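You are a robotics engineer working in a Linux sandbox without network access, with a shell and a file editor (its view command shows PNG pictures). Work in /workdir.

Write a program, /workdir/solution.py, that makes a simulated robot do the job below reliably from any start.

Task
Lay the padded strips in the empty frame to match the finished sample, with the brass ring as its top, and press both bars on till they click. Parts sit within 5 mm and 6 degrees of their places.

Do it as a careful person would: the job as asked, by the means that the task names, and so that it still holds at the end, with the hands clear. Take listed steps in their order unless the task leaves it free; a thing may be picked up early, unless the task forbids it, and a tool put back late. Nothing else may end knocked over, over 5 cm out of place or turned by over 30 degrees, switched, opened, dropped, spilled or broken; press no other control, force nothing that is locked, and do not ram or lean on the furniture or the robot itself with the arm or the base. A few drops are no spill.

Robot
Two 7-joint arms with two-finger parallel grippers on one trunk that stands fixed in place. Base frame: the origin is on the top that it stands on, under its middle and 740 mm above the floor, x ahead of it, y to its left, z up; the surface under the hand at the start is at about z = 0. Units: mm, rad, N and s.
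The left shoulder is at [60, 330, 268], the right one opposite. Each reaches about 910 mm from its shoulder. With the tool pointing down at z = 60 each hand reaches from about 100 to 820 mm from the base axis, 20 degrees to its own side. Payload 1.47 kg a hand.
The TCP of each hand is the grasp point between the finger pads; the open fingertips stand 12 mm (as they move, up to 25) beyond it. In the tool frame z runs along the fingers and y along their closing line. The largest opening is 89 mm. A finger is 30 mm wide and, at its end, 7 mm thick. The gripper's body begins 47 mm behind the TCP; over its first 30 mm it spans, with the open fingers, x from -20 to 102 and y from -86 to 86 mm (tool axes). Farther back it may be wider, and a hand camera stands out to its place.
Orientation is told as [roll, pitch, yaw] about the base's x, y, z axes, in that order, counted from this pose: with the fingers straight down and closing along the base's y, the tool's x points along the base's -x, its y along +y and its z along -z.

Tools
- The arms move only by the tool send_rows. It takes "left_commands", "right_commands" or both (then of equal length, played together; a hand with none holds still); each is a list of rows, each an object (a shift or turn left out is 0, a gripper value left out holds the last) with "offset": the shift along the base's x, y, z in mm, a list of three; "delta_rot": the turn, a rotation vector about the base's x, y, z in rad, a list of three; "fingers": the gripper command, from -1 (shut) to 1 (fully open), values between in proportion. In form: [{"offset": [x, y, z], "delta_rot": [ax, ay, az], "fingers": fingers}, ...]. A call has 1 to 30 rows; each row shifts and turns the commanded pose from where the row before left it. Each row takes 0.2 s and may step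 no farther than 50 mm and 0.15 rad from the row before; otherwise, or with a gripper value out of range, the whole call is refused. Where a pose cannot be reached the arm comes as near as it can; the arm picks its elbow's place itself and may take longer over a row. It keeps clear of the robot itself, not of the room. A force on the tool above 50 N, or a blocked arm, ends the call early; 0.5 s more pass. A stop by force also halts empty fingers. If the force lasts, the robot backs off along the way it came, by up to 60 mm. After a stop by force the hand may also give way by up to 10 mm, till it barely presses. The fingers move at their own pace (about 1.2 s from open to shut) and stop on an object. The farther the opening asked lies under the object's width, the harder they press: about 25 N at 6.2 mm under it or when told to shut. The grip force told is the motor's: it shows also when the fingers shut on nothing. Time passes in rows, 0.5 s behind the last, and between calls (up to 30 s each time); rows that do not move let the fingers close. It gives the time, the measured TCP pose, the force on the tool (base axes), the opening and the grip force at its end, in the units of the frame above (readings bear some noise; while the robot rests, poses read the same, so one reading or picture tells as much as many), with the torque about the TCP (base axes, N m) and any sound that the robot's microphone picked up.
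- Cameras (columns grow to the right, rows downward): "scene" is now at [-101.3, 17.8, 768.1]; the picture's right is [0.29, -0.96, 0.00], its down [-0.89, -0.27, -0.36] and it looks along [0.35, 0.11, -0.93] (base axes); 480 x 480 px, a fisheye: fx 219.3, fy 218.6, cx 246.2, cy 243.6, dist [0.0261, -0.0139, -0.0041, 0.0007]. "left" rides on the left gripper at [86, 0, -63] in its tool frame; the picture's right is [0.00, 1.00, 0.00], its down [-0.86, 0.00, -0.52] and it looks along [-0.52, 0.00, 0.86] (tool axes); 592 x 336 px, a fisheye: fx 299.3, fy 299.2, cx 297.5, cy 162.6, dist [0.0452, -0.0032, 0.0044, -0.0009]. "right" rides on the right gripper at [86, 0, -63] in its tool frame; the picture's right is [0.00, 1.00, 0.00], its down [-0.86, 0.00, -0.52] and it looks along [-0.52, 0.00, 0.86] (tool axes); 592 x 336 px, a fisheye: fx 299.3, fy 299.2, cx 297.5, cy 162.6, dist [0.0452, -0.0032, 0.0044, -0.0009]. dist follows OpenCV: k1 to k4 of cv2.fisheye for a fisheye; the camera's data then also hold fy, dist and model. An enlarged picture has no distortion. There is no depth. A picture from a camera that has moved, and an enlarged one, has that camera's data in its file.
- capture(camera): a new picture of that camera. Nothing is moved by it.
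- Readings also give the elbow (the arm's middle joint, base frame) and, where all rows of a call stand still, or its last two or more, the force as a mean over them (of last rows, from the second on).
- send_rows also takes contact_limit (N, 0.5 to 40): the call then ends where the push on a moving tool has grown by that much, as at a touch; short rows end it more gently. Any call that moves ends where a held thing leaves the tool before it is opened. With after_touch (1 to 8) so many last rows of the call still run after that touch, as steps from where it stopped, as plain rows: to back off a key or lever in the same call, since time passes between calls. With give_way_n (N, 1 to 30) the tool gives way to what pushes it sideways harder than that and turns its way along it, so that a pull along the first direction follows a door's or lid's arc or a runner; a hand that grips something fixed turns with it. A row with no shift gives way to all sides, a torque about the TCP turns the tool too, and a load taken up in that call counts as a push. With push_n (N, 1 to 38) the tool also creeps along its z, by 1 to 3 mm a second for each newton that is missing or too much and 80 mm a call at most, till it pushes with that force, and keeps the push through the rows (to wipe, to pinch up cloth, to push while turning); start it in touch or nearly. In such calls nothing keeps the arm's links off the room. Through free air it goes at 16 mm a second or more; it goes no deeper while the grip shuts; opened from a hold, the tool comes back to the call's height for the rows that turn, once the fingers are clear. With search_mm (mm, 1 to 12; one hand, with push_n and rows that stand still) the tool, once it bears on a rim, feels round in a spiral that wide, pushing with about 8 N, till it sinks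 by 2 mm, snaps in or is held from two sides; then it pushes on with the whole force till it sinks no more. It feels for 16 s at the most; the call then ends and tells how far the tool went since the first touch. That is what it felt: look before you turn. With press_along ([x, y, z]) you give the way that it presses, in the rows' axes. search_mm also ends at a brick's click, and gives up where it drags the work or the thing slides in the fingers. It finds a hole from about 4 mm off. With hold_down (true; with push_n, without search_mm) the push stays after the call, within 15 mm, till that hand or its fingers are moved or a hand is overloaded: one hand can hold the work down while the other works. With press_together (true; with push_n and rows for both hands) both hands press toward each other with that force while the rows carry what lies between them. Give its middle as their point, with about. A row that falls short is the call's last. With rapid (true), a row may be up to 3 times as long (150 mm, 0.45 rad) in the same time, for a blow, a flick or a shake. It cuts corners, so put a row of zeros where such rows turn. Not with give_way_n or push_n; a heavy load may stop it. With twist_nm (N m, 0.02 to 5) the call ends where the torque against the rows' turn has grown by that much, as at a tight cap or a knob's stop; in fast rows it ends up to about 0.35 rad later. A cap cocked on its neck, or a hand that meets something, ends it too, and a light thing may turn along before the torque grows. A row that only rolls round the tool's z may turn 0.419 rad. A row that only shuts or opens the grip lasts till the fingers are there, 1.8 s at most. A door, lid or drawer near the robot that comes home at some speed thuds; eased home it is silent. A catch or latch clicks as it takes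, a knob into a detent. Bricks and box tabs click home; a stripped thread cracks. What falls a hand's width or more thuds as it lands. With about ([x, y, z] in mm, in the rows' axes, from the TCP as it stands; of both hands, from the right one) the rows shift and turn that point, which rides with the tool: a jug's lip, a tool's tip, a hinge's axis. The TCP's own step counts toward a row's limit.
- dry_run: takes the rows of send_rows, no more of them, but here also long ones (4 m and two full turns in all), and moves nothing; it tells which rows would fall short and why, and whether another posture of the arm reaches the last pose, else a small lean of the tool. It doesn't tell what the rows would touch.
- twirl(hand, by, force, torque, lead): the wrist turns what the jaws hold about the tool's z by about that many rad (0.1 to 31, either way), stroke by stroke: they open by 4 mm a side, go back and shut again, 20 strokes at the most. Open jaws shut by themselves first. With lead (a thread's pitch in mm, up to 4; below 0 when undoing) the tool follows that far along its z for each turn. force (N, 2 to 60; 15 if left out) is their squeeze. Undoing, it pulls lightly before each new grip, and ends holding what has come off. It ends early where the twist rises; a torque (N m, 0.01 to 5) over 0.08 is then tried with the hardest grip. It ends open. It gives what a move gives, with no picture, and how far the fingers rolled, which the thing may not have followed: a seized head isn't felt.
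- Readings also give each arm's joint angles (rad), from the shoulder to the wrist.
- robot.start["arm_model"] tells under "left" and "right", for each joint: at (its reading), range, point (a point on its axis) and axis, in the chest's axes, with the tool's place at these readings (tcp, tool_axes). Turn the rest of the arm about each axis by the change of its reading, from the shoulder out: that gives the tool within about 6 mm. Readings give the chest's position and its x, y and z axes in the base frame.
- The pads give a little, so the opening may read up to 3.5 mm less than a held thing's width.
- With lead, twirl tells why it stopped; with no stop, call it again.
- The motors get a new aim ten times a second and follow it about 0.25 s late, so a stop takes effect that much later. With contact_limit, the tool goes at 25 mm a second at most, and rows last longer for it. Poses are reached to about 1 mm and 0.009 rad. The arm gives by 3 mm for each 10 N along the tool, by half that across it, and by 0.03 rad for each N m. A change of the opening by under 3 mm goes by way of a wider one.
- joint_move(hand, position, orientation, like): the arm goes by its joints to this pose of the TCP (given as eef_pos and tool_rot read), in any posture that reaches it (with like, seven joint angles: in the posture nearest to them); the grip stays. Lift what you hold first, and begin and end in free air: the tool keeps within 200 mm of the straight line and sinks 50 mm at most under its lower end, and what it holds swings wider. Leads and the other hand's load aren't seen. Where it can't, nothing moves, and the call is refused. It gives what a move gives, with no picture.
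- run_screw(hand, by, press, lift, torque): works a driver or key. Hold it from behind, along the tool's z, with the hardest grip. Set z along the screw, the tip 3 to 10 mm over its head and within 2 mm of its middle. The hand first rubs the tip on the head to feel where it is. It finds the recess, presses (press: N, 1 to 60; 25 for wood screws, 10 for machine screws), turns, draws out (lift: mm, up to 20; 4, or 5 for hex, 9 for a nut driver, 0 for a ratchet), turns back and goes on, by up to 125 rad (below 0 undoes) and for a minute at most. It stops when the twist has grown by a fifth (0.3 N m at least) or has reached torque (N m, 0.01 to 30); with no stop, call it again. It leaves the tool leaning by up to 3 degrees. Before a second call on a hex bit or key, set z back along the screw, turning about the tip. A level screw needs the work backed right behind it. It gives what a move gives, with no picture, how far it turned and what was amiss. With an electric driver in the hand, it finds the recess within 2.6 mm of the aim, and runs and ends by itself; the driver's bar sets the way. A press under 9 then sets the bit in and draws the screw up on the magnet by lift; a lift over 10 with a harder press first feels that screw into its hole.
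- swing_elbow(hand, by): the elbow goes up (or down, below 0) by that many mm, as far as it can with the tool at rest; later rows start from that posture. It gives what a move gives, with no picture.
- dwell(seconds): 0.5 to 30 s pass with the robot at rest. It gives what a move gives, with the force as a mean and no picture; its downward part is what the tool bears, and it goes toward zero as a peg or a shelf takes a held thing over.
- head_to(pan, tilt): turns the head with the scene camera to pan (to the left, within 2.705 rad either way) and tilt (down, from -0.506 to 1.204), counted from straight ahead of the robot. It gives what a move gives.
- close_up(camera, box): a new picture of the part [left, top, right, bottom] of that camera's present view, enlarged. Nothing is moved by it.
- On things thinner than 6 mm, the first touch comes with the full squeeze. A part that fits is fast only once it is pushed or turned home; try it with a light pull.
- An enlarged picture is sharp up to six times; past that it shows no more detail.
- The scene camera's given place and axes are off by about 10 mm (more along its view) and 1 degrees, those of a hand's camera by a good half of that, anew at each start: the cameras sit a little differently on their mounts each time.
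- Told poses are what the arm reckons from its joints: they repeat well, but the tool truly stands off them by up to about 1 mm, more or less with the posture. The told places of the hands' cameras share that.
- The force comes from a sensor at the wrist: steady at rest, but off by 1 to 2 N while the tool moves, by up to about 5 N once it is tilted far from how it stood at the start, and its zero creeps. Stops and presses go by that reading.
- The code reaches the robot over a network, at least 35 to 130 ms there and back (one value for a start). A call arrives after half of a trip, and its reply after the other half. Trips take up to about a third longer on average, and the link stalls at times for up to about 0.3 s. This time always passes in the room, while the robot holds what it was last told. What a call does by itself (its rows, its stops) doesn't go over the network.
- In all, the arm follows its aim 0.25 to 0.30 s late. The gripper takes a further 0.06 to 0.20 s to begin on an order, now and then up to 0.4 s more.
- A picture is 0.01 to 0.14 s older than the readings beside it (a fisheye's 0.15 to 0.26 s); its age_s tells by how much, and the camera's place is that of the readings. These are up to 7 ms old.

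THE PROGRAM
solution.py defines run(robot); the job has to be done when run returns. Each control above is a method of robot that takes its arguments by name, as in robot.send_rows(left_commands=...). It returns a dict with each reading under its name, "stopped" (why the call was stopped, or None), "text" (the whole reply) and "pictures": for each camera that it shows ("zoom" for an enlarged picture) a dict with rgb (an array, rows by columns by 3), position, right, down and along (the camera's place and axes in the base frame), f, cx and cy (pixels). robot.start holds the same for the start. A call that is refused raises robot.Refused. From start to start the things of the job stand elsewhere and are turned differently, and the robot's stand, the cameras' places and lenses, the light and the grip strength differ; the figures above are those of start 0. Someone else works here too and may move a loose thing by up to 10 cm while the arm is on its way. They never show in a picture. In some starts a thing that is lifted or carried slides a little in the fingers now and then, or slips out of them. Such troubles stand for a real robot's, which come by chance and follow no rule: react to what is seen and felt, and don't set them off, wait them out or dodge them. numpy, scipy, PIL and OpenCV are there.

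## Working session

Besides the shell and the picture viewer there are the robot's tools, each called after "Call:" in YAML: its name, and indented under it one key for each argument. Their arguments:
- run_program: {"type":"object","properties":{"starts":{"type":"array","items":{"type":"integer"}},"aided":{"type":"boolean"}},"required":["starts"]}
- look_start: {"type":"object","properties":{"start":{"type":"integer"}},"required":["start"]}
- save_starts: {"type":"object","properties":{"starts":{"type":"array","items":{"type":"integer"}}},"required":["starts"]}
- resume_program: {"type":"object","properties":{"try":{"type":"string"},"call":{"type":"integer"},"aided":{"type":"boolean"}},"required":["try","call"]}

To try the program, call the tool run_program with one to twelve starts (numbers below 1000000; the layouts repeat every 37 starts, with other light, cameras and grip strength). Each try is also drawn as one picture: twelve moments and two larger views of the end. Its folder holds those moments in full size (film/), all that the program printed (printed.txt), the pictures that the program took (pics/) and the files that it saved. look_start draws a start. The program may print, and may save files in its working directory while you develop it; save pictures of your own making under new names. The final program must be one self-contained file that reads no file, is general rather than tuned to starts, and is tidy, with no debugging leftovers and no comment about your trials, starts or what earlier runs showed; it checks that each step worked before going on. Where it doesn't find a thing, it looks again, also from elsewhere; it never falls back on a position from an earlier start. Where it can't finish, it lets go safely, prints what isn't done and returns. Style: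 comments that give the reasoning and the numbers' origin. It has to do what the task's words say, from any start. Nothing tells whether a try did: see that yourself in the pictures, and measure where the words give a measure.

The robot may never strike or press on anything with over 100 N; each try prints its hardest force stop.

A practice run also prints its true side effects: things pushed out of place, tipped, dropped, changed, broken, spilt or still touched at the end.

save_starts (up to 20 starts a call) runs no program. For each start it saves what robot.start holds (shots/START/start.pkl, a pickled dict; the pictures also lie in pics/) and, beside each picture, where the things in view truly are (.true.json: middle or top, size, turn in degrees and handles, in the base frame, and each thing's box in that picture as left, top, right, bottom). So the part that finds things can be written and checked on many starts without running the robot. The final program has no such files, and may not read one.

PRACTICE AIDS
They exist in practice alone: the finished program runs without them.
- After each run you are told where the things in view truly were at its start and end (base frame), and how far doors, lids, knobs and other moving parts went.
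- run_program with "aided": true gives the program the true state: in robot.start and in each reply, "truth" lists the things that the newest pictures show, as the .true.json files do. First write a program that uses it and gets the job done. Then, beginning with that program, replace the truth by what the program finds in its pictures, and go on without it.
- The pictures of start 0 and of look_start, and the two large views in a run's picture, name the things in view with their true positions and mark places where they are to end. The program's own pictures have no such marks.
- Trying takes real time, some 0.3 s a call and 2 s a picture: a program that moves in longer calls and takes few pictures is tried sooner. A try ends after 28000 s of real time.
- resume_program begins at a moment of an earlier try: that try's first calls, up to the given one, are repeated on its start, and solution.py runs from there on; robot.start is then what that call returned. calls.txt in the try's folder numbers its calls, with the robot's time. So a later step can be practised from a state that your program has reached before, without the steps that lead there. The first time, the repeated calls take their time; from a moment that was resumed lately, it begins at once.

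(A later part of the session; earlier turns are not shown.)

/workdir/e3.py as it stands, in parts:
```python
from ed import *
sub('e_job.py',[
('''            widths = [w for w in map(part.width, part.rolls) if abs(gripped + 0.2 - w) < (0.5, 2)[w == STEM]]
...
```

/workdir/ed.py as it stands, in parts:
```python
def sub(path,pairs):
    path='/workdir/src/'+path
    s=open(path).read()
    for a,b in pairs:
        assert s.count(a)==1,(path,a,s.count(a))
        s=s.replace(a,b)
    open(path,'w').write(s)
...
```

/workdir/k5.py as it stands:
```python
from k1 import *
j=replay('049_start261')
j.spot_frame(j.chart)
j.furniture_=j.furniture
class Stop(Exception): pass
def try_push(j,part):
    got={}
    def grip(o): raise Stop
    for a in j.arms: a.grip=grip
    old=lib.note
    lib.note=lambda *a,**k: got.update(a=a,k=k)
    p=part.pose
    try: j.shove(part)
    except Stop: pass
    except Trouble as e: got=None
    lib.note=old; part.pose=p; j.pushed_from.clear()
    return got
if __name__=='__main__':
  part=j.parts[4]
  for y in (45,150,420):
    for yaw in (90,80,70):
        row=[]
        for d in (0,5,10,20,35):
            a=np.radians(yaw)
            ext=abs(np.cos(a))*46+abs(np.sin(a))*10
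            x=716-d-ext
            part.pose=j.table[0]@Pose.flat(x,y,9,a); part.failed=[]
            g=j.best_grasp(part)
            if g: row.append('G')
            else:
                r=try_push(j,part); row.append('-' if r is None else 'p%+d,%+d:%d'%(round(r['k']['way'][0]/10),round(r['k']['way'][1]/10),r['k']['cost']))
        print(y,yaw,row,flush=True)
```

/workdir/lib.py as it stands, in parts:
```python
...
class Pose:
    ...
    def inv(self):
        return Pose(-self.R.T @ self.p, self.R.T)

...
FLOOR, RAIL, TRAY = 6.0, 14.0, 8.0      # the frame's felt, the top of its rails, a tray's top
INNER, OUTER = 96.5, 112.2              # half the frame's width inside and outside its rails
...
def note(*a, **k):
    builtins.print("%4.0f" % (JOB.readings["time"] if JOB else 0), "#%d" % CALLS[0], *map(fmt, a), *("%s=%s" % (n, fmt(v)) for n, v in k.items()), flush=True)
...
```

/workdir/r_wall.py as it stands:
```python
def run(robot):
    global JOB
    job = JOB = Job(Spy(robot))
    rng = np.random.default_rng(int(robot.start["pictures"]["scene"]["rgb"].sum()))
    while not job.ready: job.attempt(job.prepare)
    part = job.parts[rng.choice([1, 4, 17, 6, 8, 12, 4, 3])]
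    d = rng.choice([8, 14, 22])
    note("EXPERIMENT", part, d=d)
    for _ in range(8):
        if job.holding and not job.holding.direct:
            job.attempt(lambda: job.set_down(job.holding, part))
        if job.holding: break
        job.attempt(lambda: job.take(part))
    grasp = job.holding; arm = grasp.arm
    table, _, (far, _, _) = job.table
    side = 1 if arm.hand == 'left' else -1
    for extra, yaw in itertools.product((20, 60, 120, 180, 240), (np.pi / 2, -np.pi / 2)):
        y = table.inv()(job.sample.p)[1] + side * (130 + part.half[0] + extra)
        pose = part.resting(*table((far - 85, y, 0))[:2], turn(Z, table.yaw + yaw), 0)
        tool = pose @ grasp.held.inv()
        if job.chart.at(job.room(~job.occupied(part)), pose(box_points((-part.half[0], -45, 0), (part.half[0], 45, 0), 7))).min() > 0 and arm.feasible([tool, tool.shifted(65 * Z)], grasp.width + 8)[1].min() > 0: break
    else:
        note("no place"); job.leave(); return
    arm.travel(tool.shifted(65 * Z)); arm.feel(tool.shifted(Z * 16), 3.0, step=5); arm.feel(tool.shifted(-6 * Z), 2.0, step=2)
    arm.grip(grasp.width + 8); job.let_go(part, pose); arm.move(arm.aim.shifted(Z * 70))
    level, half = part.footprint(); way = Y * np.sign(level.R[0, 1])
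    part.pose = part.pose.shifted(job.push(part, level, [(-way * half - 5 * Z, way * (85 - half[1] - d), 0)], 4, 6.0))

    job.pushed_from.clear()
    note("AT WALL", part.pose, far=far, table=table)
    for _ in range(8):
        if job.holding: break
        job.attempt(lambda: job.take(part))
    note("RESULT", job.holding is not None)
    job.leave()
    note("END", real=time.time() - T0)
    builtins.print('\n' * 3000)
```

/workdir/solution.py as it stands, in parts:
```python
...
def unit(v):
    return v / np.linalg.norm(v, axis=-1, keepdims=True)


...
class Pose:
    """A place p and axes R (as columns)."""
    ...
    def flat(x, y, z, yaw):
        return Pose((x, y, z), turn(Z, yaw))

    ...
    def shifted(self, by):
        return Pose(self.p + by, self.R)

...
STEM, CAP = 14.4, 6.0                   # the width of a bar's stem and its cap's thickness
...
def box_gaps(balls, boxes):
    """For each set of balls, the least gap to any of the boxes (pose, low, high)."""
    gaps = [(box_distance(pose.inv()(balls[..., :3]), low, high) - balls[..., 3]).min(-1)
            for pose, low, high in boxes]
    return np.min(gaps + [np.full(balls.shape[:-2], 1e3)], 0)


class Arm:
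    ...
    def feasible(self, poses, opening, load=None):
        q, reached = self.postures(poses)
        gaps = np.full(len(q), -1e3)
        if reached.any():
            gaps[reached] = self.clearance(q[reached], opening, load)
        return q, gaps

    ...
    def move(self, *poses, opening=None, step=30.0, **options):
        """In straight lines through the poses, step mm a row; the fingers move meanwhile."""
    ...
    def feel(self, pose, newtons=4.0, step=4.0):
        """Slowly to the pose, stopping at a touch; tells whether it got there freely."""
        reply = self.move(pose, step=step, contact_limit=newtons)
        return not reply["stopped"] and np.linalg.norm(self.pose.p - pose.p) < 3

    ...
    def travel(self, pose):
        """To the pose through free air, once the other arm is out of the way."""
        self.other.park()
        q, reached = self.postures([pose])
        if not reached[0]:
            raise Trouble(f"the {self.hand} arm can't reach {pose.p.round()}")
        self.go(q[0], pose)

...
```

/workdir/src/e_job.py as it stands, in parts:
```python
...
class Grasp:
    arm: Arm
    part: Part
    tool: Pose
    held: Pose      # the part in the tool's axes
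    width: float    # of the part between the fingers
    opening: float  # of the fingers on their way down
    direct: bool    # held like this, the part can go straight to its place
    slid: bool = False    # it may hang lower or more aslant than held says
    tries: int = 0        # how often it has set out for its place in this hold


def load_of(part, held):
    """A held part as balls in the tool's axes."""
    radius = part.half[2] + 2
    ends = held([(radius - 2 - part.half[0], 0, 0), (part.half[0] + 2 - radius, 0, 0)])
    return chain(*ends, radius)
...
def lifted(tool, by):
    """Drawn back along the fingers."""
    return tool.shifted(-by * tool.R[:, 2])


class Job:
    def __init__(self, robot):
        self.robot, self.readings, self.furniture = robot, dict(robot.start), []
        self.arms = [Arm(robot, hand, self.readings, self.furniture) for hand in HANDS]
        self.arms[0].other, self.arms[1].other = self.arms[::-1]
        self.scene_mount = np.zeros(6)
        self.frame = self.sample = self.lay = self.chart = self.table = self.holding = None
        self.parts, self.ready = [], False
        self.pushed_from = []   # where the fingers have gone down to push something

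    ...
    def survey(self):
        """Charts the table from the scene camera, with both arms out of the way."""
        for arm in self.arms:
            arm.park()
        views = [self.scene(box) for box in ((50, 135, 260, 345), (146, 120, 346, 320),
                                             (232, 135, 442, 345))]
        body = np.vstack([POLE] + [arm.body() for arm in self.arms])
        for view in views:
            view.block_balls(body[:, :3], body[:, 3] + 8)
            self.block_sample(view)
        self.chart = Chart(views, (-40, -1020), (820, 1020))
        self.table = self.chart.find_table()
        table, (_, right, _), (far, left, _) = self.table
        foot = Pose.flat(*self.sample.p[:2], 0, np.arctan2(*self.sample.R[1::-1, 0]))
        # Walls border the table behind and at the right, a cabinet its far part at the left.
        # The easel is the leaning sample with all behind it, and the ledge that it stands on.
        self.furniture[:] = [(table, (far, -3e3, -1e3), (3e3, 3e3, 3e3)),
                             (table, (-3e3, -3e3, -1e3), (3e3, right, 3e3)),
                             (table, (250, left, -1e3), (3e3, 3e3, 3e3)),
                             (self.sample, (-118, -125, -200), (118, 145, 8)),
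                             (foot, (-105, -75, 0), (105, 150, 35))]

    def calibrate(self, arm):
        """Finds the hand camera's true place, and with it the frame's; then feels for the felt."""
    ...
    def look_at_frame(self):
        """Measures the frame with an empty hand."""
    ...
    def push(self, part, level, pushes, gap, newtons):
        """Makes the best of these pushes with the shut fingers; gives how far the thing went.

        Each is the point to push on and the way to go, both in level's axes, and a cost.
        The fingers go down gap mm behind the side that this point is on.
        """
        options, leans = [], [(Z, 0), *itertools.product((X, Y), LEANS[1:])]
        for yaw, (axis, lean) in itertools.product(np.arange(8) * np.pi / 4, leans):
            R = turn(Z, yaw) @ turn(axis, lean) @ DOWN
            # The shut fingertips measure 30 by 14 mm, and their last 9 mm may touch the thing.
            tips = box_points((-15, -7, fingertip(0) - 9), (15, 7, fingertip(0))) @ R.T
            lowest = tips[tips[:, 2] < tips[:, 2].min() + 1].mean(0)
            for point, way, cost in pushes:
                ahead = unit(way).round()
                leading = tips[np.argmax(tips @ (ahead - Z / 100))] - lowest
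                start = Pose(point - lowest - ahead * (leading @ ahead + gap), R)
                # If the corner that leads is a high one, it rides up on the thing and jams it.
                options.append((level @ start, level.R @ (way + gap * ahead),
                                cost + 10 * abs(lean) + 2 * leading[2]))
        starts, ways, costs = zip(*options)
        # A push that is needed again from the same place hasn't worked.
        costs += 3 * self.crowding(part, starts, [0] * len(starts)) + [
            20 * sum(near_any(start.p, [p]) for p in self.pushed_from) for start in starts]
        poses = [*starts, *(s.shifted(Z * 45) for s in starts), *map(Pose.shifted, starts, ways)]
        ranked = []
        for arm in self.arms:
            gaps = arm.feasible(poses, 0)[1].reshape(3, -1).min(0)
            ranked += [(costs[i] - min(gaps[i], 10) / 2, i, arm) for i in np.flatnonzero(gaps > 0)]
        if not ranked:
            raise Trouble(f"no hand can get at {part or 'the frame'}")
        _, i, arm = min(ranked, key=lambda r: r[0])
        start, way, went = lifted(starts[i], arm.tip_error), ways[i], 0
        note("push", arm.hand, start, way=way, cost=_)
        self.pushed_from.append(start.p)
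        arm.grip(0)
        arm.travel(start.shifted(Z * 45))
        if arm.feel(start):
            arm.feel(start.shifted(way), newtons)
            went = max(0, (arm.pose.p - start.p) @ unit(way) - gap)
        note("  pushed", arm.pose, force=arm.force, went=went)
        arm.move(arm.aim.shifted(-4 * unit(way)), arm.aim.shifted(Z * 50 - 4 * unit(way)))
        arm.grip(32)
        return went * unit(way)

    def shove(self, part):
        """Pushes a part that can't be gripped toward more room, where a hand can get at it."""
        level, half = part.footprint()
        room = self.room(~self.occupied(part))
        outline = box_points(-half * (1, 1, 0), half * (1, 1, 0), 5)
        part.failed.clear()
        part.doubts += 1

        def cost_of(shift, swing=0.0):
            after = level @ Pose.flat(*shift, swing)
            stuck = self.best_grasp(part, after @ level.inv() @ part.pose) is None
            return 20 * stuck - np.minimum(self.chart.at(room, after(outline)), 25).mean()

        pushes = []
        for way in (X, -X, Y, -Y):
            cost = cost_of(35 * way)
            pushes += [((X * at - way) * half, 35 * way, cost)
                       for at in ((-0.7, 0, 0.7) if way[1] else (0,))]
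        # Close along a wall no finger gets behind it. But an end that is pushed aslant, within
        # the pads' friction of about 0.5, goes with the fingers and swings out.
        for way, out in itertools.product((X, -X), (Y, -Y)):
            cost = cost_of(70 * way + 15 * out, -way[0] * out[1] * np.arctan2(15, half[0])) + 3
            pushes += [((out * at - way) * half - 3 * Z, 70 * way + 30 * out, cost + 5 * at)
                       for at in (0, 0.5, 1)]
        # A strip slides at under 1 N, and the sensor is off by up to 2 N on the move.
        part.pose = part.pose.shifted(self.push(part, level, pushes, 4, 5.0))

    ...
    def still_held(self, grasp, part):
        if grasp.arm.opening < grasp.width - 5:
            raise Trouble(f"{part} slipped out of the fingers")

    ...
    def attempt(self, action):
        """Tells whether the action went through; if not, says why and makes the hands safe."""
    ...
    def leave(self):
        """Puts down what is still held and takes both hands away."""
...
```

```bash
cd /workdir && cat > /tmp/e.py <<'EOF'
from ed import *
sub('e_job.py',[
('''    tries: int = 0        # how often it has set out for its place in this hold
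''','''    tries: int = 0        # how often it has set out for its place in this hold

    @property
    def lost(self):
        """Whether the part has left the fingers; one taken askew may have just turned square."""
        return self.arm.opening < (STEM if self.slid else self.width) - 5
'''),
("        if grasp.arm.opening < grasp.width - 5:\n            raise","        if grasp.lost:\n            raise"),
("            if grasp.arm.opening < grasp.width - 5:\n","            if grasp.lost:\n"),
("np.arange(8) * np.pi / 4, leans)","np.arange(16) * np.pi / 8, leans)"),
('''        poses = [*starts, *(s.shifted(Z * 45) for s in starts), *map(Pose.shifted, starts, ways)]
        ranked = []
        for arm in self.arms:
            gaps = arm.feasible(poses, 0)[1].reshape(3, -1).min(0)
            ranked += [(costs[i] - min(gaps[i], 10) / 2, i, arm) for i in np.flatnonzero(gaps > 0)]
''','''        poses = [*(lifted(s, 45) for s in starts), *starts, *map(Pose.shifted, starts, ways)]
        ranked = []
        for arm in self.arms:
            # Where it goes slowly and stops at a touch, the hand can do with 7 mm less margin.
            above, *below = arm.feasible(poses, 0)[1].reshape(3, -1)
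            gaps = np.minimum(above, np.min(below, 0) + 7)
            ranked += [(costs[i] + np.interp(gaps[i], (0, 7, 17), (20, 5, 0)), i, arm)
                       for i in np.flatnonzero(gaps > 0)]
'''),
("        arm.travel(start.shifted(Z * 45))\n        if arm.feel(start):","        arm.travel(lifted(start, 45))\n        if arm.feel(start):"),
("        arm.move(arm.aim.shifted(-4 * unit(way)), arm.aim.shifted(Z * 50 - 4 * unit(way)))\n",
 "        back = arm.aim.shifted(-4 * unit(way))\n        arm.move(back, lifted(back, 45), lifted(back, 45).shifted(Z * 15))\n"),
('''            after = level @ Pose.flat(*shift, swing)
''','''            after = level @ Pose.flat(*shift, swing)
            now, then = (box_gaps(np.insert(pose(outline), 3, 0, 1), self.easel)
                         for pose in (level, after))
            if then < min(now, 0):
                # The easel is so light that it would be pushed along.
                return np.inf
'''),
("self.push(part, level, pushes, 4, 5.0))","self.push(part, level, pushes, 4, 5.0))"),
("        # A strip slides at under 1 N, and","        pushes = [push for push in pushes if push[2] < np.inf]\n        # A strip slides at under 1 N, and"),
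('''        # Walls border the table behind and at the right, a cabinet its far part at the left.
        # The easel is the leaning sample with all behind it, and the ledge that it stands on.
        self.furniture[:] = [(table, (far, -3e3, -1e3), (3e3, 3e3, 3e3)),
                             (table, (-3e3, -3e3, -1e3), (3e3, right, 3e3)),
                             (table, (250, left, -1e3), (3e3, 3e3, 3e3)),
                             (self.sample, (-118, -125, -200), (118, 145, 8)),
                             (foot, (-105, -75, 0), (105, 150, 35))]
''','''        # The easel is the leaning sample with all behind it, and the ledge that it stands on.
        self.easel = [(self.sample, (-118, -125, -200), (118, 145, 8)),
                      (foot, (-105, -75, 0), (105, 150, 35))]
        # Walls border the table behind and at the right, a cabinet its far part at the left.
        self.furniture[:] = [(table, (far, -3e3, -1e3), (3e3, 3e3, 3e3)),
                             (table, (-3e3, -3e3, -1e3), (3e3, right, 3e3)),
                             (table, (250, left, -1e3), (3e3, 3e3, 3e3)), *self.easel]
'''),
("        self.parts, self.ready = [], False\n","        self.parts, self.easel, self.ready = [], [], False\n"),
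])
EOF
PYTHONPATH=. python3 /tmp/e.py; ./build.sh r_wall.py; cp /tmp/final_049.py solution.py; sed -i "s/for y in (45,150,420)/for y in map(int,sys.argv[1:])/; s/(0,5,10,20,35)/(0,5,10,20)/; s/(90,80,70)/(90,80,70,-80)/" k5.py; (time OMP_NUM_THREADS=1 python3 k5.py 45 > /tmp/a1 2>&1 ) & OMP_NUM_THREADS=1 python3 k5.py 420 > /tmp/a2 2>&1; wait; cat /tmp/a1 /tmp/a2
```

```text
45 90 ['-', '-', '-', 'p+4,+0:46']
45 80 ['p-2,+8:328', 'p-2,+8:28', 'p-2,+8:23', 'p-4,+1:4']
45 70 ['p-4,+1:10', 'p-4,+1:0', 'p-4,+1:1', 'p-4,+1:-3']
45 -80 ['-', 'p+4,+1:47', 'p-4,-1:15', 'G']
420 90 ['p-3,+7:66', 'p-3,+7:56', 'p+0,+4:26', 'p+0,+4:14']
420 80 ['p+1,+4:23', 'p+1,+4:17', 'p+1,+4:15', 'G']
420 70 ['G', 'G', 'G', 'G']
420 -80 ['-', 'p-4,+7:61', 'p-1,+4:27', 'p-1,+4:16']
real	1m16.974s
user	1m9.354s
sys	0m5.794s
```

```bash
cd /workdir && cat > /tmp/e.py <<'EOF'
from ed import *
sub('e_job.py',[
('''            now, then = (box_gaps(np.insert(pose(outline), 3, 0, 1), self.easel)
                         for pose in (level, after))
            if then < min(now, 0):
                # The easel is so light that it would be pushed along.
                return np.inf
''','''            now, then = (np.insert(pose(outline), 3, 0, axis=1) for pose in (level, after))
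            # A corner may graze a wall, but the easel is so light that it would be pushed along.
            if (box_gaps(then, self.easel) < min(0, box_gaps(now, self.easel))
                    or box_gaps(then, self.furniture) < min(0, box_gaps(now, self.furniture)) - 13):
                return np.inf
'''),
('''        pushes = [push for push in pushes if push[2] < np.inf]
''',''),
('''            for point, way, cost in pushes:
                ahead = unit''','''            for point, way, cost in pushes:
                ahead = unit'''),
('''            ranked += [(costs[i] + np.interp(gaps[i], (0, 7, 17), (20, 5, 0)), i, arm)
                       for i in np.flatnonzero(gaps > 0)]
''','''            ranked += [(costs[i] + np.interp(gaps[i], (0, 7, 17), (20, 5, 0)), i, arm)
                       for i in np.flatnonzero((gaps > 0) & np.isfinite(costs))]
'''),
])
s=open('r_wall.py').read()
s=s.replace('''    note("RESULT", job.holding is not None)
''','''    note("RESULT", job.holding is not None)
    job.leave()
    job.look_at_frame(); f0 = job.frame
    way = [Y, X, -X][rng.integers(3)]
    pushes = [(way * INNER + Z * (TRAY + 1.5), way * 16, 0), (Z * (TRAY + 1.5) - way * OUTER, way * 16, 5)]
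    job.attempt(lambda: job.push(None, job.frame, pushes, 6, 7.0))
    job.look_at_frame()
    note("FRAME", way, f0.inv() @ job.frame)
''').replace("[(-way * half - 5 * Z, way * (85 - half[1] - d), 0)], 4, 6.0))","[(-way * half - 6 * Z, way * (85 - half[1] - d), 0)], 4, 9.0))").replace("[8, 14, 22]","[10, 16, 24]").replace("(20, 60, 120, 180, 240)","(50, 120, 180, 240)")
open('r_wall.py','w').write(s)
EOF
PYTHONPATH=. python3 /tmp/e.py; ./build.sh r_wall.py; sed -n '/    def push(self, part, level/,/    def shift_frame/p' src/e_job.py
```

```text
    def push(self, part, level, pushes, gap, newtons):
        """Makes the best of these pushes with the shut fingers; gives how far the thing went.

        Each is the point to push on and the way to go, both in level's axes, and a cost.
        The fingers go down gap mm behind the side that this point is on.
        """
        options, leans = [], [(Z, 0), *itertools.product((X, Y), LEANS[1:])]
        for yaw, (axis, lean) in itertools.product(np.arange(16) * np.pi / 8, leans):
            R = turn(Z, yaw) @ turn(axis, lean) @ DOWN
            # The shut fingertips measure 30 by 14 mm, and their last 9 mm may touch the thing.
            tips = box_points((-15, -7, fingertip(0) - 9), (15, 7, fingertip(0))) @ R.T
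            lowest = tips[tips[:, 2] < tips[:, 2].min() + 1].mean(0)
            for point, way, cost in pushes:
                ahead = unit(way).round()
                leading = tips[np.argmax(tips @ (ahead - Z / 100))] - lowest
                start = Pose(point - lowest - ahead * (leading @ ahead + gap), R)
                # If the corner that leads is a high one, it rides up on the thing and jams it.
                options.append((level @ start, level.R @ (way + gap * ahead),
                                cost + 10 * abs(lean) + 2 * leading[2]))
        starts, ways, costs = zip(*options)
        # A push that is needed again from the same place hasn't worked.
        costs += 3 * self.crowding(part, starts, [0] * len(starts)) + [
            20 * sum(near_any(start.p, [p]) for p in self.pushed_from) for start in starts]
        poses = [*(lifted(s, 45) for s in starts), *starts, *map(Pose.shifted, starts, ways)]
        ranked = []
        for arm in self.arms:
            # Where it goes slowly and stops at a touch, the hand can do with 7 mm less margin.
            above, *below = arm.feasible(poses, 0)[1].reshape(3, -1)
            gaps = np.minimum(above, np.min(below, 0) + 7)
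            ranked += [(costs[i] + np.interp(gaps[i], (0, 7, 17), (20, 5, 0)), i, arm)
                       for i in np.flatnonzero((gaps > 0) & np.isfinite(costs))]
        if not ranked:
            raise Trouble(f"no hand can get at {part or 'the frame'}")
        _, i, arm = min(ranked, key=lambda r: r[0])
        start, way, went = lifted(starts[i], arm.tip_error), ways[i], 0
        note("push", arm.hand, start, way=way, cost=_)
        self.pushed_from.append(start.p)
        arm.grip(0)
        arm.travel(lifted(start, 45))
        if arm.feel(start):
            arm.feel(start.shifted(way), newtons)
            went = max(0, (arm.pose.p - start.p) @ unit(way) - gap)
        note("  pushed", arm.pose, force=arm.force, went=went)
        back = arm.aim.shifted(-4 * unit(way))
        arm.move(back, lifted(back, 45), lifted(back, 45).shifted(Z * 15))
        arm.grip(32)
        return went * unit(way)

    def shove(self, part):
        """Pushes a part that can't be gripped toward more room, where a hand can get at it."""
        level, half = part.footprint()
        room = self.room(~self.occupied(part))
        outline = box_points(-half * (1, 1, 0), half * (1, 1, 0), 5)
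        part.failed.clear()
        part.doubts += 1

        def cost_of(shift, swing=0.0):
            after = level @ Pose.flat(*shift, swing)
            now, then = (np.insert(pose(outline), 3, 0, axis=1) for pose in (level, after))
            # A corner may graze a wall, but the easel is so light that it would be pushed along.
            if (box_gaps(then, self.easel) < min(0, box_gaps(now, self.easel))
                    or box_gaps(then, self.furniture) < min(0, box_gaps(now, self.furniture)) - 13):
                return np.inf
            stuck = self.best_grasp(part, after @ level.inv() @ part.pose) is None
            return 20 * stuck - np.minimum(self.chart.at(room, after(outline)), 25).mean()

        pushes = []
        for way in (X, -X, Y, -Y):
            cost = cost_of(35 * way)
            pushes += [((X * at - way) * half, 35 * way, cost)
                       for at in ((-0.7, 0, 0.7) if way[1] else (0,))]
        # Close along a wall no finger gets behind it. But an end that is pushed aslant, within
        # the pads' friction of about 0.5, goes with the fingers and swings out.
        for way, out in itertools.product((X, -X), (Y, -Y)):
            cost = cost_of(70 * way + 15 * out, -way[0] * out[1] * np.arctan2(15, half[0])) + 3
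            pushes += [((out * at - way) * half - 3 * Z, 70 * way + 30 * out, cost + 5 * at)
                       for at in (0, 0.5, 1)]
        # A strip slides at under 1 N, and the sensor is off by up to 2 N on the move.
        part.pose = part.pose.shifted(self.push(part, level, pushes, 4, 5.0))

    def shift_frame(self):
```

Call:
run_program:
  starts: [261,252,254,255,259,258]
  aided: true

```text
start 261: the program ran to its end; ended at 436 s after 224 calls; force stops 0; side effects: none; picture: runs/055_start261/film.png
truly, at the start (base frame, mm): patchwork frame middle [367.0, -170.0, 11.0], turned -90.0 degrees; long padded strip middle [245.0, 152.0, 17.0], turned -90.0 degrees; short padded strip middle [156.0, -108.0, 9.0], turned 170.0 degrees; short padded strip middle [289.0, 236.0, 17.0], turned 103.0 degrees; short padded strip middle [452.0, -44.0, 10.0], turned 6.0 degrees; long padded strip middle [341.0, 162.0, 17.0], turned -90.0 degrees; short padded strip middle [122.0, 160.0, 9.0], turned 49.0 degrees; short padded strip middle [433.0, 273.0, 15.0], turned 171.0 degrees; long padded strip middle [622.0, 66.0, 9.0], turned 65.0 degrees; short padded strip middle [437.0, 152.0, 17.0], turned -90.0 degrees; padded square middle [138.0, -6.0, 9.0], turned 18.0 degrees; short padded strip middle [226.0, -424.0, 17.0], turned 173.0 degrees; long padded strip middle [400.0, -577.0, 17.0], turned 103.0 degrees; long padded strip middle [60.0, -513.0, 9.0], turned -62.0 degrees; short padded strip middle [542.0, -456.0, 14.0], turned -180.0 degrees; long padded strip middle [352.0, -378.0, 17.0], turned -93.0 degrees
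truly, at the end (base frame, mm): patchwork frame middle [382.0, -170.0, 11.0], turned -90.0 degrees; long padded strip middle [245.0, 152.0, 17.0], turned -90.0 degrees; short padded strip middle [156.0, -108.0, 9.0], turned 170.0 degrees; short padded strip middle [289.0, 236.0, 17.0], turned 103.0 degrees; short padded strip middle [452.0, -44.0, 10.0], turned 6.0 degrees; long padded strip middle [341.0, 162.0, 17.0], turned -90.0 degrees; short padded strip middle [122.0, 160.0, 9.0], turned 49.0 degrees; short padded strip middle [433.0, 273.0, 15.0], turned 171.0 degrees; long padded strip middle [622.0, 66.0, 9.0], turned 65.0 degrees; short padded strip middle [437.0, 152.0, 17.0], turned -90.0 degrees; padded square middle [138.0, -6.0, 9.0], turned 18.0 degrees; short padded strip middle [226.0, -424.0, 17.0], turned 173.0 degrees; long padded strip middle [400.0, -577.0, 17.0], turned 103.0 degrees; long padded strip middle [60.0, -513.0, 9.0], turned -62.0 degrees; short padded strip middle [542.0, -456.0, 14.0], turned -180.0 degrees; long padded strip middle [352.0, -378.0, 17.0], turned -93.0 degrees

start 252: the program ran to its end; ended at 356 s after 181 calls; force stops 0; side effects: none; picture: runs/055_start252/film.png
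truly, at the start (base frame, mm): patchwork frame middle [381.0, -71.0, 11.0], turned -87.0 degrees; long padded strip middle [245.0, 248.0, 17.0], turned -87.0 degrees; short padded strip middle [468.0, 136.0, 17.0], turned -46.0 degrees; short padded strip middle [72.0, 181.0, 9.0], turned -44.0 degrees; short padded strip middle [299.0, 147.0, 17.0], turned -87.0 degrees; long padded strip middle [346.0, 234.0, 17.0], turned 102.0 degrees; short padded strip middle [136.0, 43.0, 9.0], turned 140.0 degrees; short padded strip middle [387.0, 287.0, 17.0], turned -87.0 degrees; long padded strip middle [396.0, 143.0, 17.0], turned -87.0 degrees; short padded strip middle [511.0, 319.0, 17.0], turned -173.0 degrees; padded square middle [606.0, 117.0, 9.0], turned -12.0 degrees; short padded strip middle [160.0, -496.0, 9.0], turned -71.0 degrees; long padded strip middle [204.0, -316.0, 9.0], turned 85.0 degrees; long padded strip middle [296.0, -425.0, 17.0], turned -168.0 degrees; short padded strip middle [377.0, -337.0, 17.0], turned -7.0 degrees; long padded strip middle [541.0, -320.0, 14.0], turned -60.0 degrees
truly, at the end (base frame, mm): patchwork frame middle [396.0, -69.0, 11.0], turned -87.0 degrees; long padded strip middle [245.0, 248.0, 17.0], turned -87.0 degrees; short padded strip middle [468.0, 136.0, 17.0], turned -46.0 degrees; short padded strip middle [72.0, 181.0, 9.0], turned -44.0 degrees; short padded strip middle [299.0, 147.0, 17.0], turned -87.0 degrees; long padded strip middle [346.0, 234.0, 17.0], turned 102.0 degrees; short padded strip middle [136.0, 43.0, 9.0], turned 140.0 degrees; short padded strip middle [387.0, 287.0, 17.0], turned -87.0 degrees; long padded strip middle [396.0, 143.0, 17.0], turned -87.0 degrees; short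 padded strip middle [511.0, 319.0, 17.0], turned -173.0 degrees; padded square middle [606.0, 117.0, 9.0], turned -12.0 degrees; short padded strip middle [160.0, -496.0, 9.0], turned -71.0 degrees; long padded strip middle [204.0, -316.0, 9.0], turned 85.0 degrees; long padded strip middle [296.0, -425.0, 17.0], turned -168.0 degrees; short padded strip middle [377.0, -337.0, 17.0], turned -7.0 degrees; long padded strip middle [541.0, -320.0, 14.0], turned -60.0 degrees

start 254: the program ran to its end; ended at 443 s after 240 calls; force stops 0; side effects: none; picture: runs/055_start254/film.png
truly, at the start (base frame, mm): patchwork frame middle [382.0, 234.0, 11.0], turned -89.0 degrees; long padded strip middle [246.0, 562.0, 17.0], turned -93.0 degrees; short padded strip middle [174.0, 476.0, 9.0], turned 123.0 degrees; short padded strip middle [296.0, 589.0, 17.0], turned -93.0 degrees; short padded strip middle [363.0, 711.0, 9.0], turned -13.0 degrees; long padded strip middle [342.0, 566.0, 17.0], turned -93.0 degrees; short padded strip middle [58.0, 523.0, 9.0], turned -112.0 degrees; short padded strip middle [645.0, 470.0, 9.0], turned -30.0 degrees; long padded strip middle [198.0, 271.0, 9.0], turned 89.0 degrees; short padded strip middle [419.0, 456.0, 17.0], turned -76.0 degrees; padded square middle [269.0, 400.0, 17.0], turned -118.0 degrees; short padded strip middle [245.0, -18.0, 17.0], turned -90.0 degrees; long padded strip middle [482.0, -21.0, 17.0], turned -75.0 degrees; long padded strip middle [148.0, -69.0, 9.0], turned -92.0 degrees; short padded strip middle [56.0, -188.0, 9.0], turned 98.0 degrees; long padded strip middle [321.0, -165.0, 17.0], turned -173.0 degrees
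truly, at the end (base frame, mm): patchwork frame middle [397.0, 234.0, 11.0], turned -89.0 degrees; long padded strip middle [246.0, 562.0, 17.0], turned -93.0 degrees; short padded strip middle [174.0, 476.0, 9.0], turned 123.0 degrees; short padded strip middle [296.0, 589.0, 17.0], turned -93.0 degrees; short padded strip middle [363.0, 711.0, 9.0], turned -13.0 degrees; long padded strip middle [342.0, 566.0, 17.0], turned -93.0 degrees; short padded strip middle [645.0, 470.0, 9.0], turned -30.0 degrees; long padded strip middle [726.0, 38.0, 9.0], turned 77.0 degrees; short padded strip middle [419.0, 456.0, 17.0], turned -76.0 degrees; padded square middle [269.0, 400.0, 17.0], turned -118.0 degrees; short padded strip middle [245.0, -18.0, 17.0], turned -90.0 degrees; long padded strip middle [482.0, -21.0, 17.0], turned -75.0 degrees; long padded strip middle [148.0, -69.0, 9.0], turned -92.0 degrees; short padded strip middle [56.0, -188.0, 9.0], turned 98.0 degrees; long padded strip middle [321.0, -165.0, 17.0], turned -173.0 degrees; long padded strip middle [172.0, 147.0, 9.0], turned 69.0 degrees

start 255: the program ran to its end; ended at 262 s after 151 calls; force stops 0; side effects: none; picture: runs/055_start255/film.png
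truly, at the start (base frame, mm): patchwork frame middle [373.0, -165.0, 11.0], turned -87.0 degrees; long padded strip middle [143.0, 120.0, 14.0], turned -9.0 degrees; short padded strip middle [210.0, -149.0, 9.0], turned -75.0 degrees; short padded strip middle [292.0, 240.0, 17.0], turned -112.0 degrees; short padded strip middle [282.0, 62.0, 17.0], turned -92.0 degrees; long padded strip middle [351.0, 220.0, 17.0], turned -90.0 degrees; short padded strip middle [127.0, -39.0, 9.0], turned 82.0 degrees; short padded strip middle [177.0, 209.0, 14.0], turned 20.0 degrees; long padded strip middle [387.0, 3.0, 17.0], turned 177.0 degrees; short padded strip middle [656.0, 54.0, 9.0], turned -134.0 degrees; padded square middle [473.0, 72.0, 17.0], turned 125.0 degrees; short padded strip middle [150.0, -471.0, 9.0], turned 117.0 degrees; long padded strip middle [170.0, -635.0, 9.0], turned 50.0 degrees; long padded strip middle [264.0, -419.0, 17.0], turned -83.0 degrees; short padded strip middle [158.0, -307.0, 9.0], turned 55.0 degrees; long padded strip middle [335.0, -456.0, 17.0], turned -101.0 degrees
truly, at the end (base frame, mm): patchwork frame middle [372.0, -150.0, 11.0], turned -87.0 degrees; long padded strip middle [143.0, 120.0, 14.0], turned -9.0 degrees; short padded strip middle [210.0, -149.0, 9.0], turned -75.0 degrees; short padded strip middle [292.0, 240.0, 17.0], turned -112.0 degrees; short padded strip middle [282.0, 62.0, 17.0], turned -92.0 degrees; long padded strip middle [351.0, 220.0, 17.0], turned -90.0 degrees; short padded strip middle [127.0, -39.0, 9.0], turned 82.0 degrees; short padded strip middle [177.0, 209.0, 14.0], turned 20.0 degrees; long padded strip middle [608.0, -444.0, 9.0], turned 89.0 degrees; short padded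 strip middle [656.0, 54.0, 9.0], turned -134.0 degrees; padded square middle [473.0, 72.0, 17.0], turned 125.0 degrees; short padded strip middle [150.0, -471.0, 9.0], turned 117.0 degrees; long padded strip middle [264.0, -419.0, 17.0], turned -83.0 degrees; short padded strip middle [158.0, -307.0, 9.0], turned 55.0 degrees; long padded strip middle [335.0, -456.0, 17.0], turned -101.0 degrees; long padded strip middle [286.0, -694.0, 9.0], turned -44.0 degrees

start 259: the program ran to its end; ended at 516 s after 256 calls; force stops 0; side effects: none; picture: runs/055_start259/film.png
truly, at the start (base frame, mm): patchwork frame middle [355.0, 225.0, 11.0], turned -91.0 degrees; long padded strip middle [592.0, 559.0, 9.0], turned -131.0 degrees; short padded strip middle [260.0, 447.0, 17.0], turned 169.0 degrees; short padded strip middle [293.0, 633.0, 17.0], turned -11.0 degrees; short padded strip middle [165.0, 275.0, 9.0], turned 120.0 degrees; long padded strip middle [167.0, 506.0, 9.0], turned -94.0 degrees; short padded strip middle [195.0, 377.0, 12.0], turned -145.0 degrees; short padded strip middle [380.0, 433.0, 17.0], turned 99.0 degrees; long padded strip middle [298.0, 553.0, 17.0], turned -39.0 degrees; short padded strip middle [437.0, 552.0, 17.0], turned -90.0 degrees; padded square middle [437.0, 428.0, 17.0], turned -90.0 degrees; short padded strip middle [149.0, -28.0, 13.0], turned -5.0 degrees; long padded strip middle [68.0, 164.0, 9.0], turned 141.0 degrees; long padded strip middle [293.0, -8.0, 17.0], turned -90.0 degrees; short padded strip middle [422.0, -57.0, 17.0], turned -13.0 degrees; long padded strip middle [397.0, -161.0, 17.0], turned -4.0 degrees
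truly, at the end (base frame, mm): patchwork frame middle [355.0, 229.0, 11.0], turned -91.0 degrees; long padded strip middle [592.0, 574.0, 9.0], turned -129.0 degrees; short padded strip middle [260.0, 447.0, 17.0], turned 169.0 degrees; short padded strip middle [293.0, 633.0, 17.0], turned -11.0 degrees; short padded strip middle [165.0, 275.0, 9.0], turned 120.0 degrees; long padded strip middle [167.0, 506.0, 9.0], turned -94.0 degrees; short padded strip middle [195.0, 377.0, 12.0], turned -145.0 degrees; short padded strip middle [380.0, 433.0, 17.0], turned 99.0 degrees; long padded strip middle [732.0, 825.0, 9.0], turned -101.0 degrees; short padded strip middle [437.0, 552.0, 17.0], turned -90.0 degrees; padded square middle [437.0, 428.0, 17.0], turned -90.0 degrees; short padded strip middle [149.0, -28.0, 13.0], turned -5.0 degrees; long padded strip middle [68.0, 164.0, 9.0], turned 141.0 degrees; long padded strip middle [293.0, -8.0, 17.0], turned -90.0 degrees; short padded strip middle [422.0, -57.0, 17.0], turned -13.0 degrees; long padded strip middle [397.0, -161.0, 17.0], turned -4.0 degrees

start 258: the program did not end by itself; ended at 163 s after 106 calls; force stops 0; side effects: none; picture: runs/055_start258/film.png
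truly, at the start (base frame, mm): patchwork frame middle [366.0, 230.0, 11.0], turned -90.0 degrees; long padded strip middle [245.0, 552.0, 17.0], turned -90.0 degrees; short padded strip middle [171.0, 284.0, 9.0], turned -89.0 degrees; short padded strip middle [294.0, 676.0, 16.0], turned -79.0 degrees; short padded strip middle [191.0, 425.0, 9.0], turned -92.0 degrees; long padded strip middle [341.0, 562.0, 17.0], turned -90.0 degrees; short padded strip middle [490.0, 404.0, 17.0], turned 140.0 degrees; short padded strip middle [94.0, 564.0, 9.0], turned 105.0 degrees; long padded strip middle [357.0, 444.0, 17.0], turned -168.0 degrees; short padded strip middle [413.0, 583.0, 17.0], turned -101.0 degrees; padded square middle [598.0, 392.0, 9.0], turned -94.0 degrees; short padded strip middle [405.0, -139.0, 17.0], turned 75.0 degrees; long padded strip middle [139.0, -223.0, 9.0], turned -35.0 degrees; long padded strip middle [293.0, -8.0, 17.0], turned -90.0 degrees; short padded strip middle [97.0, 52.0, 9.0], turned -120.0 degrees; long padded strip middle [170.0, 148.0, 9.0], turned -78.0 degrees
truly, at the end (base frame, mm): patchwork frame middle [366.0, 230.0, 11.0], turned -90.0 degrees; long padded strip middle [245.0, 552.0, 17.0], turned -90.0 degrees; short padded strip middle [693.0, 518.0, 9.0], turned -92.0 degrees; long padded strip middle [341.0, 562.0, 17.0], turned -90.0 degrees; short padded strip middle [490.0, 404.0, 17.0], turned 140.0 degrees; short padded strip middle [94.0, 564.0, 9.0], turned 105.0 degrees; long padded strip middle [357.0, 444.0, 17.0], turned -168.0 degrees; short padded strip middle [413.0, 583.0, 17.0], turned -101.0 degrees; padded square middle [598.0, 392.0, 9.0], turned -94.0 degrees; short padded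 strip middle [405.0, -139.0, 17.0], turned 75.0 degrees; long padded strip middle [139.0, -223.0, 9.0], turned -35.0 degrees; long padded strip middle [293.0, -8.0, 17.0], turned -90.0 degrees; short padded strip middle [97.0, 52.0, 9.0], turned -120.0 degrees; long padded strip middle [170.0, 148.0, 9.0], turned -78.0 degrees; long padded strip middle [111.0, -119.0, 9.0], turned 152.0 degrees; long padded strip middle [647.0, -18.0, 9.0], turned -117.0 degrees
ross=0.50
  92 #65 locate the pink piece of 112 mm ('<295.9 675.0 13.0|0.000 0.000 1.818>', '111.15', '0.88', np.int64(1)) ('<296.1 675.1 13.0|0.000 0.000 1.821>', '111.53', '0.97', np.int64(1))
  98 #69    way <293.9 675.6 17.8|0.116 0.122 1.755> belief=1.00 odds=1.00 o=0.84
  98 #69    way <294.4 675.4 17.0|1.622 0.122 1.756> belief=0.50 odds=0.10 o=0.75
  98 #69    way <293.9 675.8 18.2|-1.529 0.127 1.758> belief=0.50 odds=1.00 o=0.82
  98 #69 fit the pink piece of 112 mm <293.9 675.6 17.8|0.116 0.122 1.755> q=0.96 L=112.96 o=0.84 e=[1 1] truth=[294.0, 676.0, 16.0],-79.0,7
 107 #75 grip left <297.2 678.8 46.7|-0.117 -0.122 -1.384> want=[296.6 679.6 46.1] width=18.40 direct=True skew=False
 108 #76 TROUBLE the fingers shut to 18.4 mm on the pink piece of 112 mm
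 111 #77 look left z=115.00 slant=0.50 side=0.00 across=0.50
 115 #80 locate the pink piece of 112 mm ('<294.9 673.2 17.8|0.000 0.000 1.683>', '111.02', '0.93', np.int64(1)) ('<292.2 672.6 13.0|0.000 0.000 1.686>', '114.79', '0.93', np.int64(1))
 120 #84    way <294.4 675.2 17.4|0.092 0.126 1.759> belief=1.00 odds=1.00 o=0.94
 120 #84    way <294.6 675.4 18.1|1.608 0.112 1.759> belief=0.50 odds=1.00 o=0.63
 120 #84    way <294.4 675.5 18.1|-1.591 0.125 1.757> belief=0.50 odds=0.10 o=0.85
 120 #84 fit the pink piece of 112 mm <294.4 675.2 17.4|0.092 0.126 1.759> q=0.94 L=111.45 o=0.94 e=[1 1] truth=[294.0, 676.0, 16.0],-79.0,7
 126 #87 grip left <296.7 679.5 45.4|-0.091 -0.131 -1.386> want=[296.3 679.3 45.7] width=19.60 direct=True skew=False
 139 #93 push left <613.3 517.2 27.4|0.000 0.000 0.793> way=[55 0.4 0] cost=3.66
 153 #98   pushed <668.1 516.6 28.3|0.002 -0.002 0.794> force=[-0.4 -0.6 0.3] went=50.78
 156 #100 AT WALL <693.6 517.8 9.0|0.000 0.000 1.579> far=731.89 table=<0.0 0.0 0.0|0.000 0.000 0.008>
 156 #100 look left z=250.00 slant=0.50 side=0.45 across=0.67
 159 #103 locate the pink piece of 112 mm ('<693.8 517.4 9.0|0.000 0.000 1.529>', '111.67', '0.97', np.int64(1)) ('<691.1 517.3 13.0|0.000 0.000 1.530>', '109.92', '0.96', np.int64(1))
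 159 #103 look left z=250.00 slant=0.50 side=0.00 across=-0.35
 163 #106    way <693.6 518.3 9.0|-0.000 0.001 1.524> belief=1.00 odds=1.00 o=0.83
 163 #106    way <693.5 518.5 10.0|1.571 0.000 1.532> belief=0.50 odds=0.01 o=0.79
 163 #106    way <693.9 518.2 10.0|-1.570 0.001 1.528> belief=0.50 odds=1.00 o=0.82
 163 #106 fit the pink piece of 112 mm <693.6 518.3 9.0|-0.000 0.001 1.524> q=0.97 L=110.73 o=0.83 e=[1 1] truth=[693.0, 518.0, 9.0],-92.0,0
```

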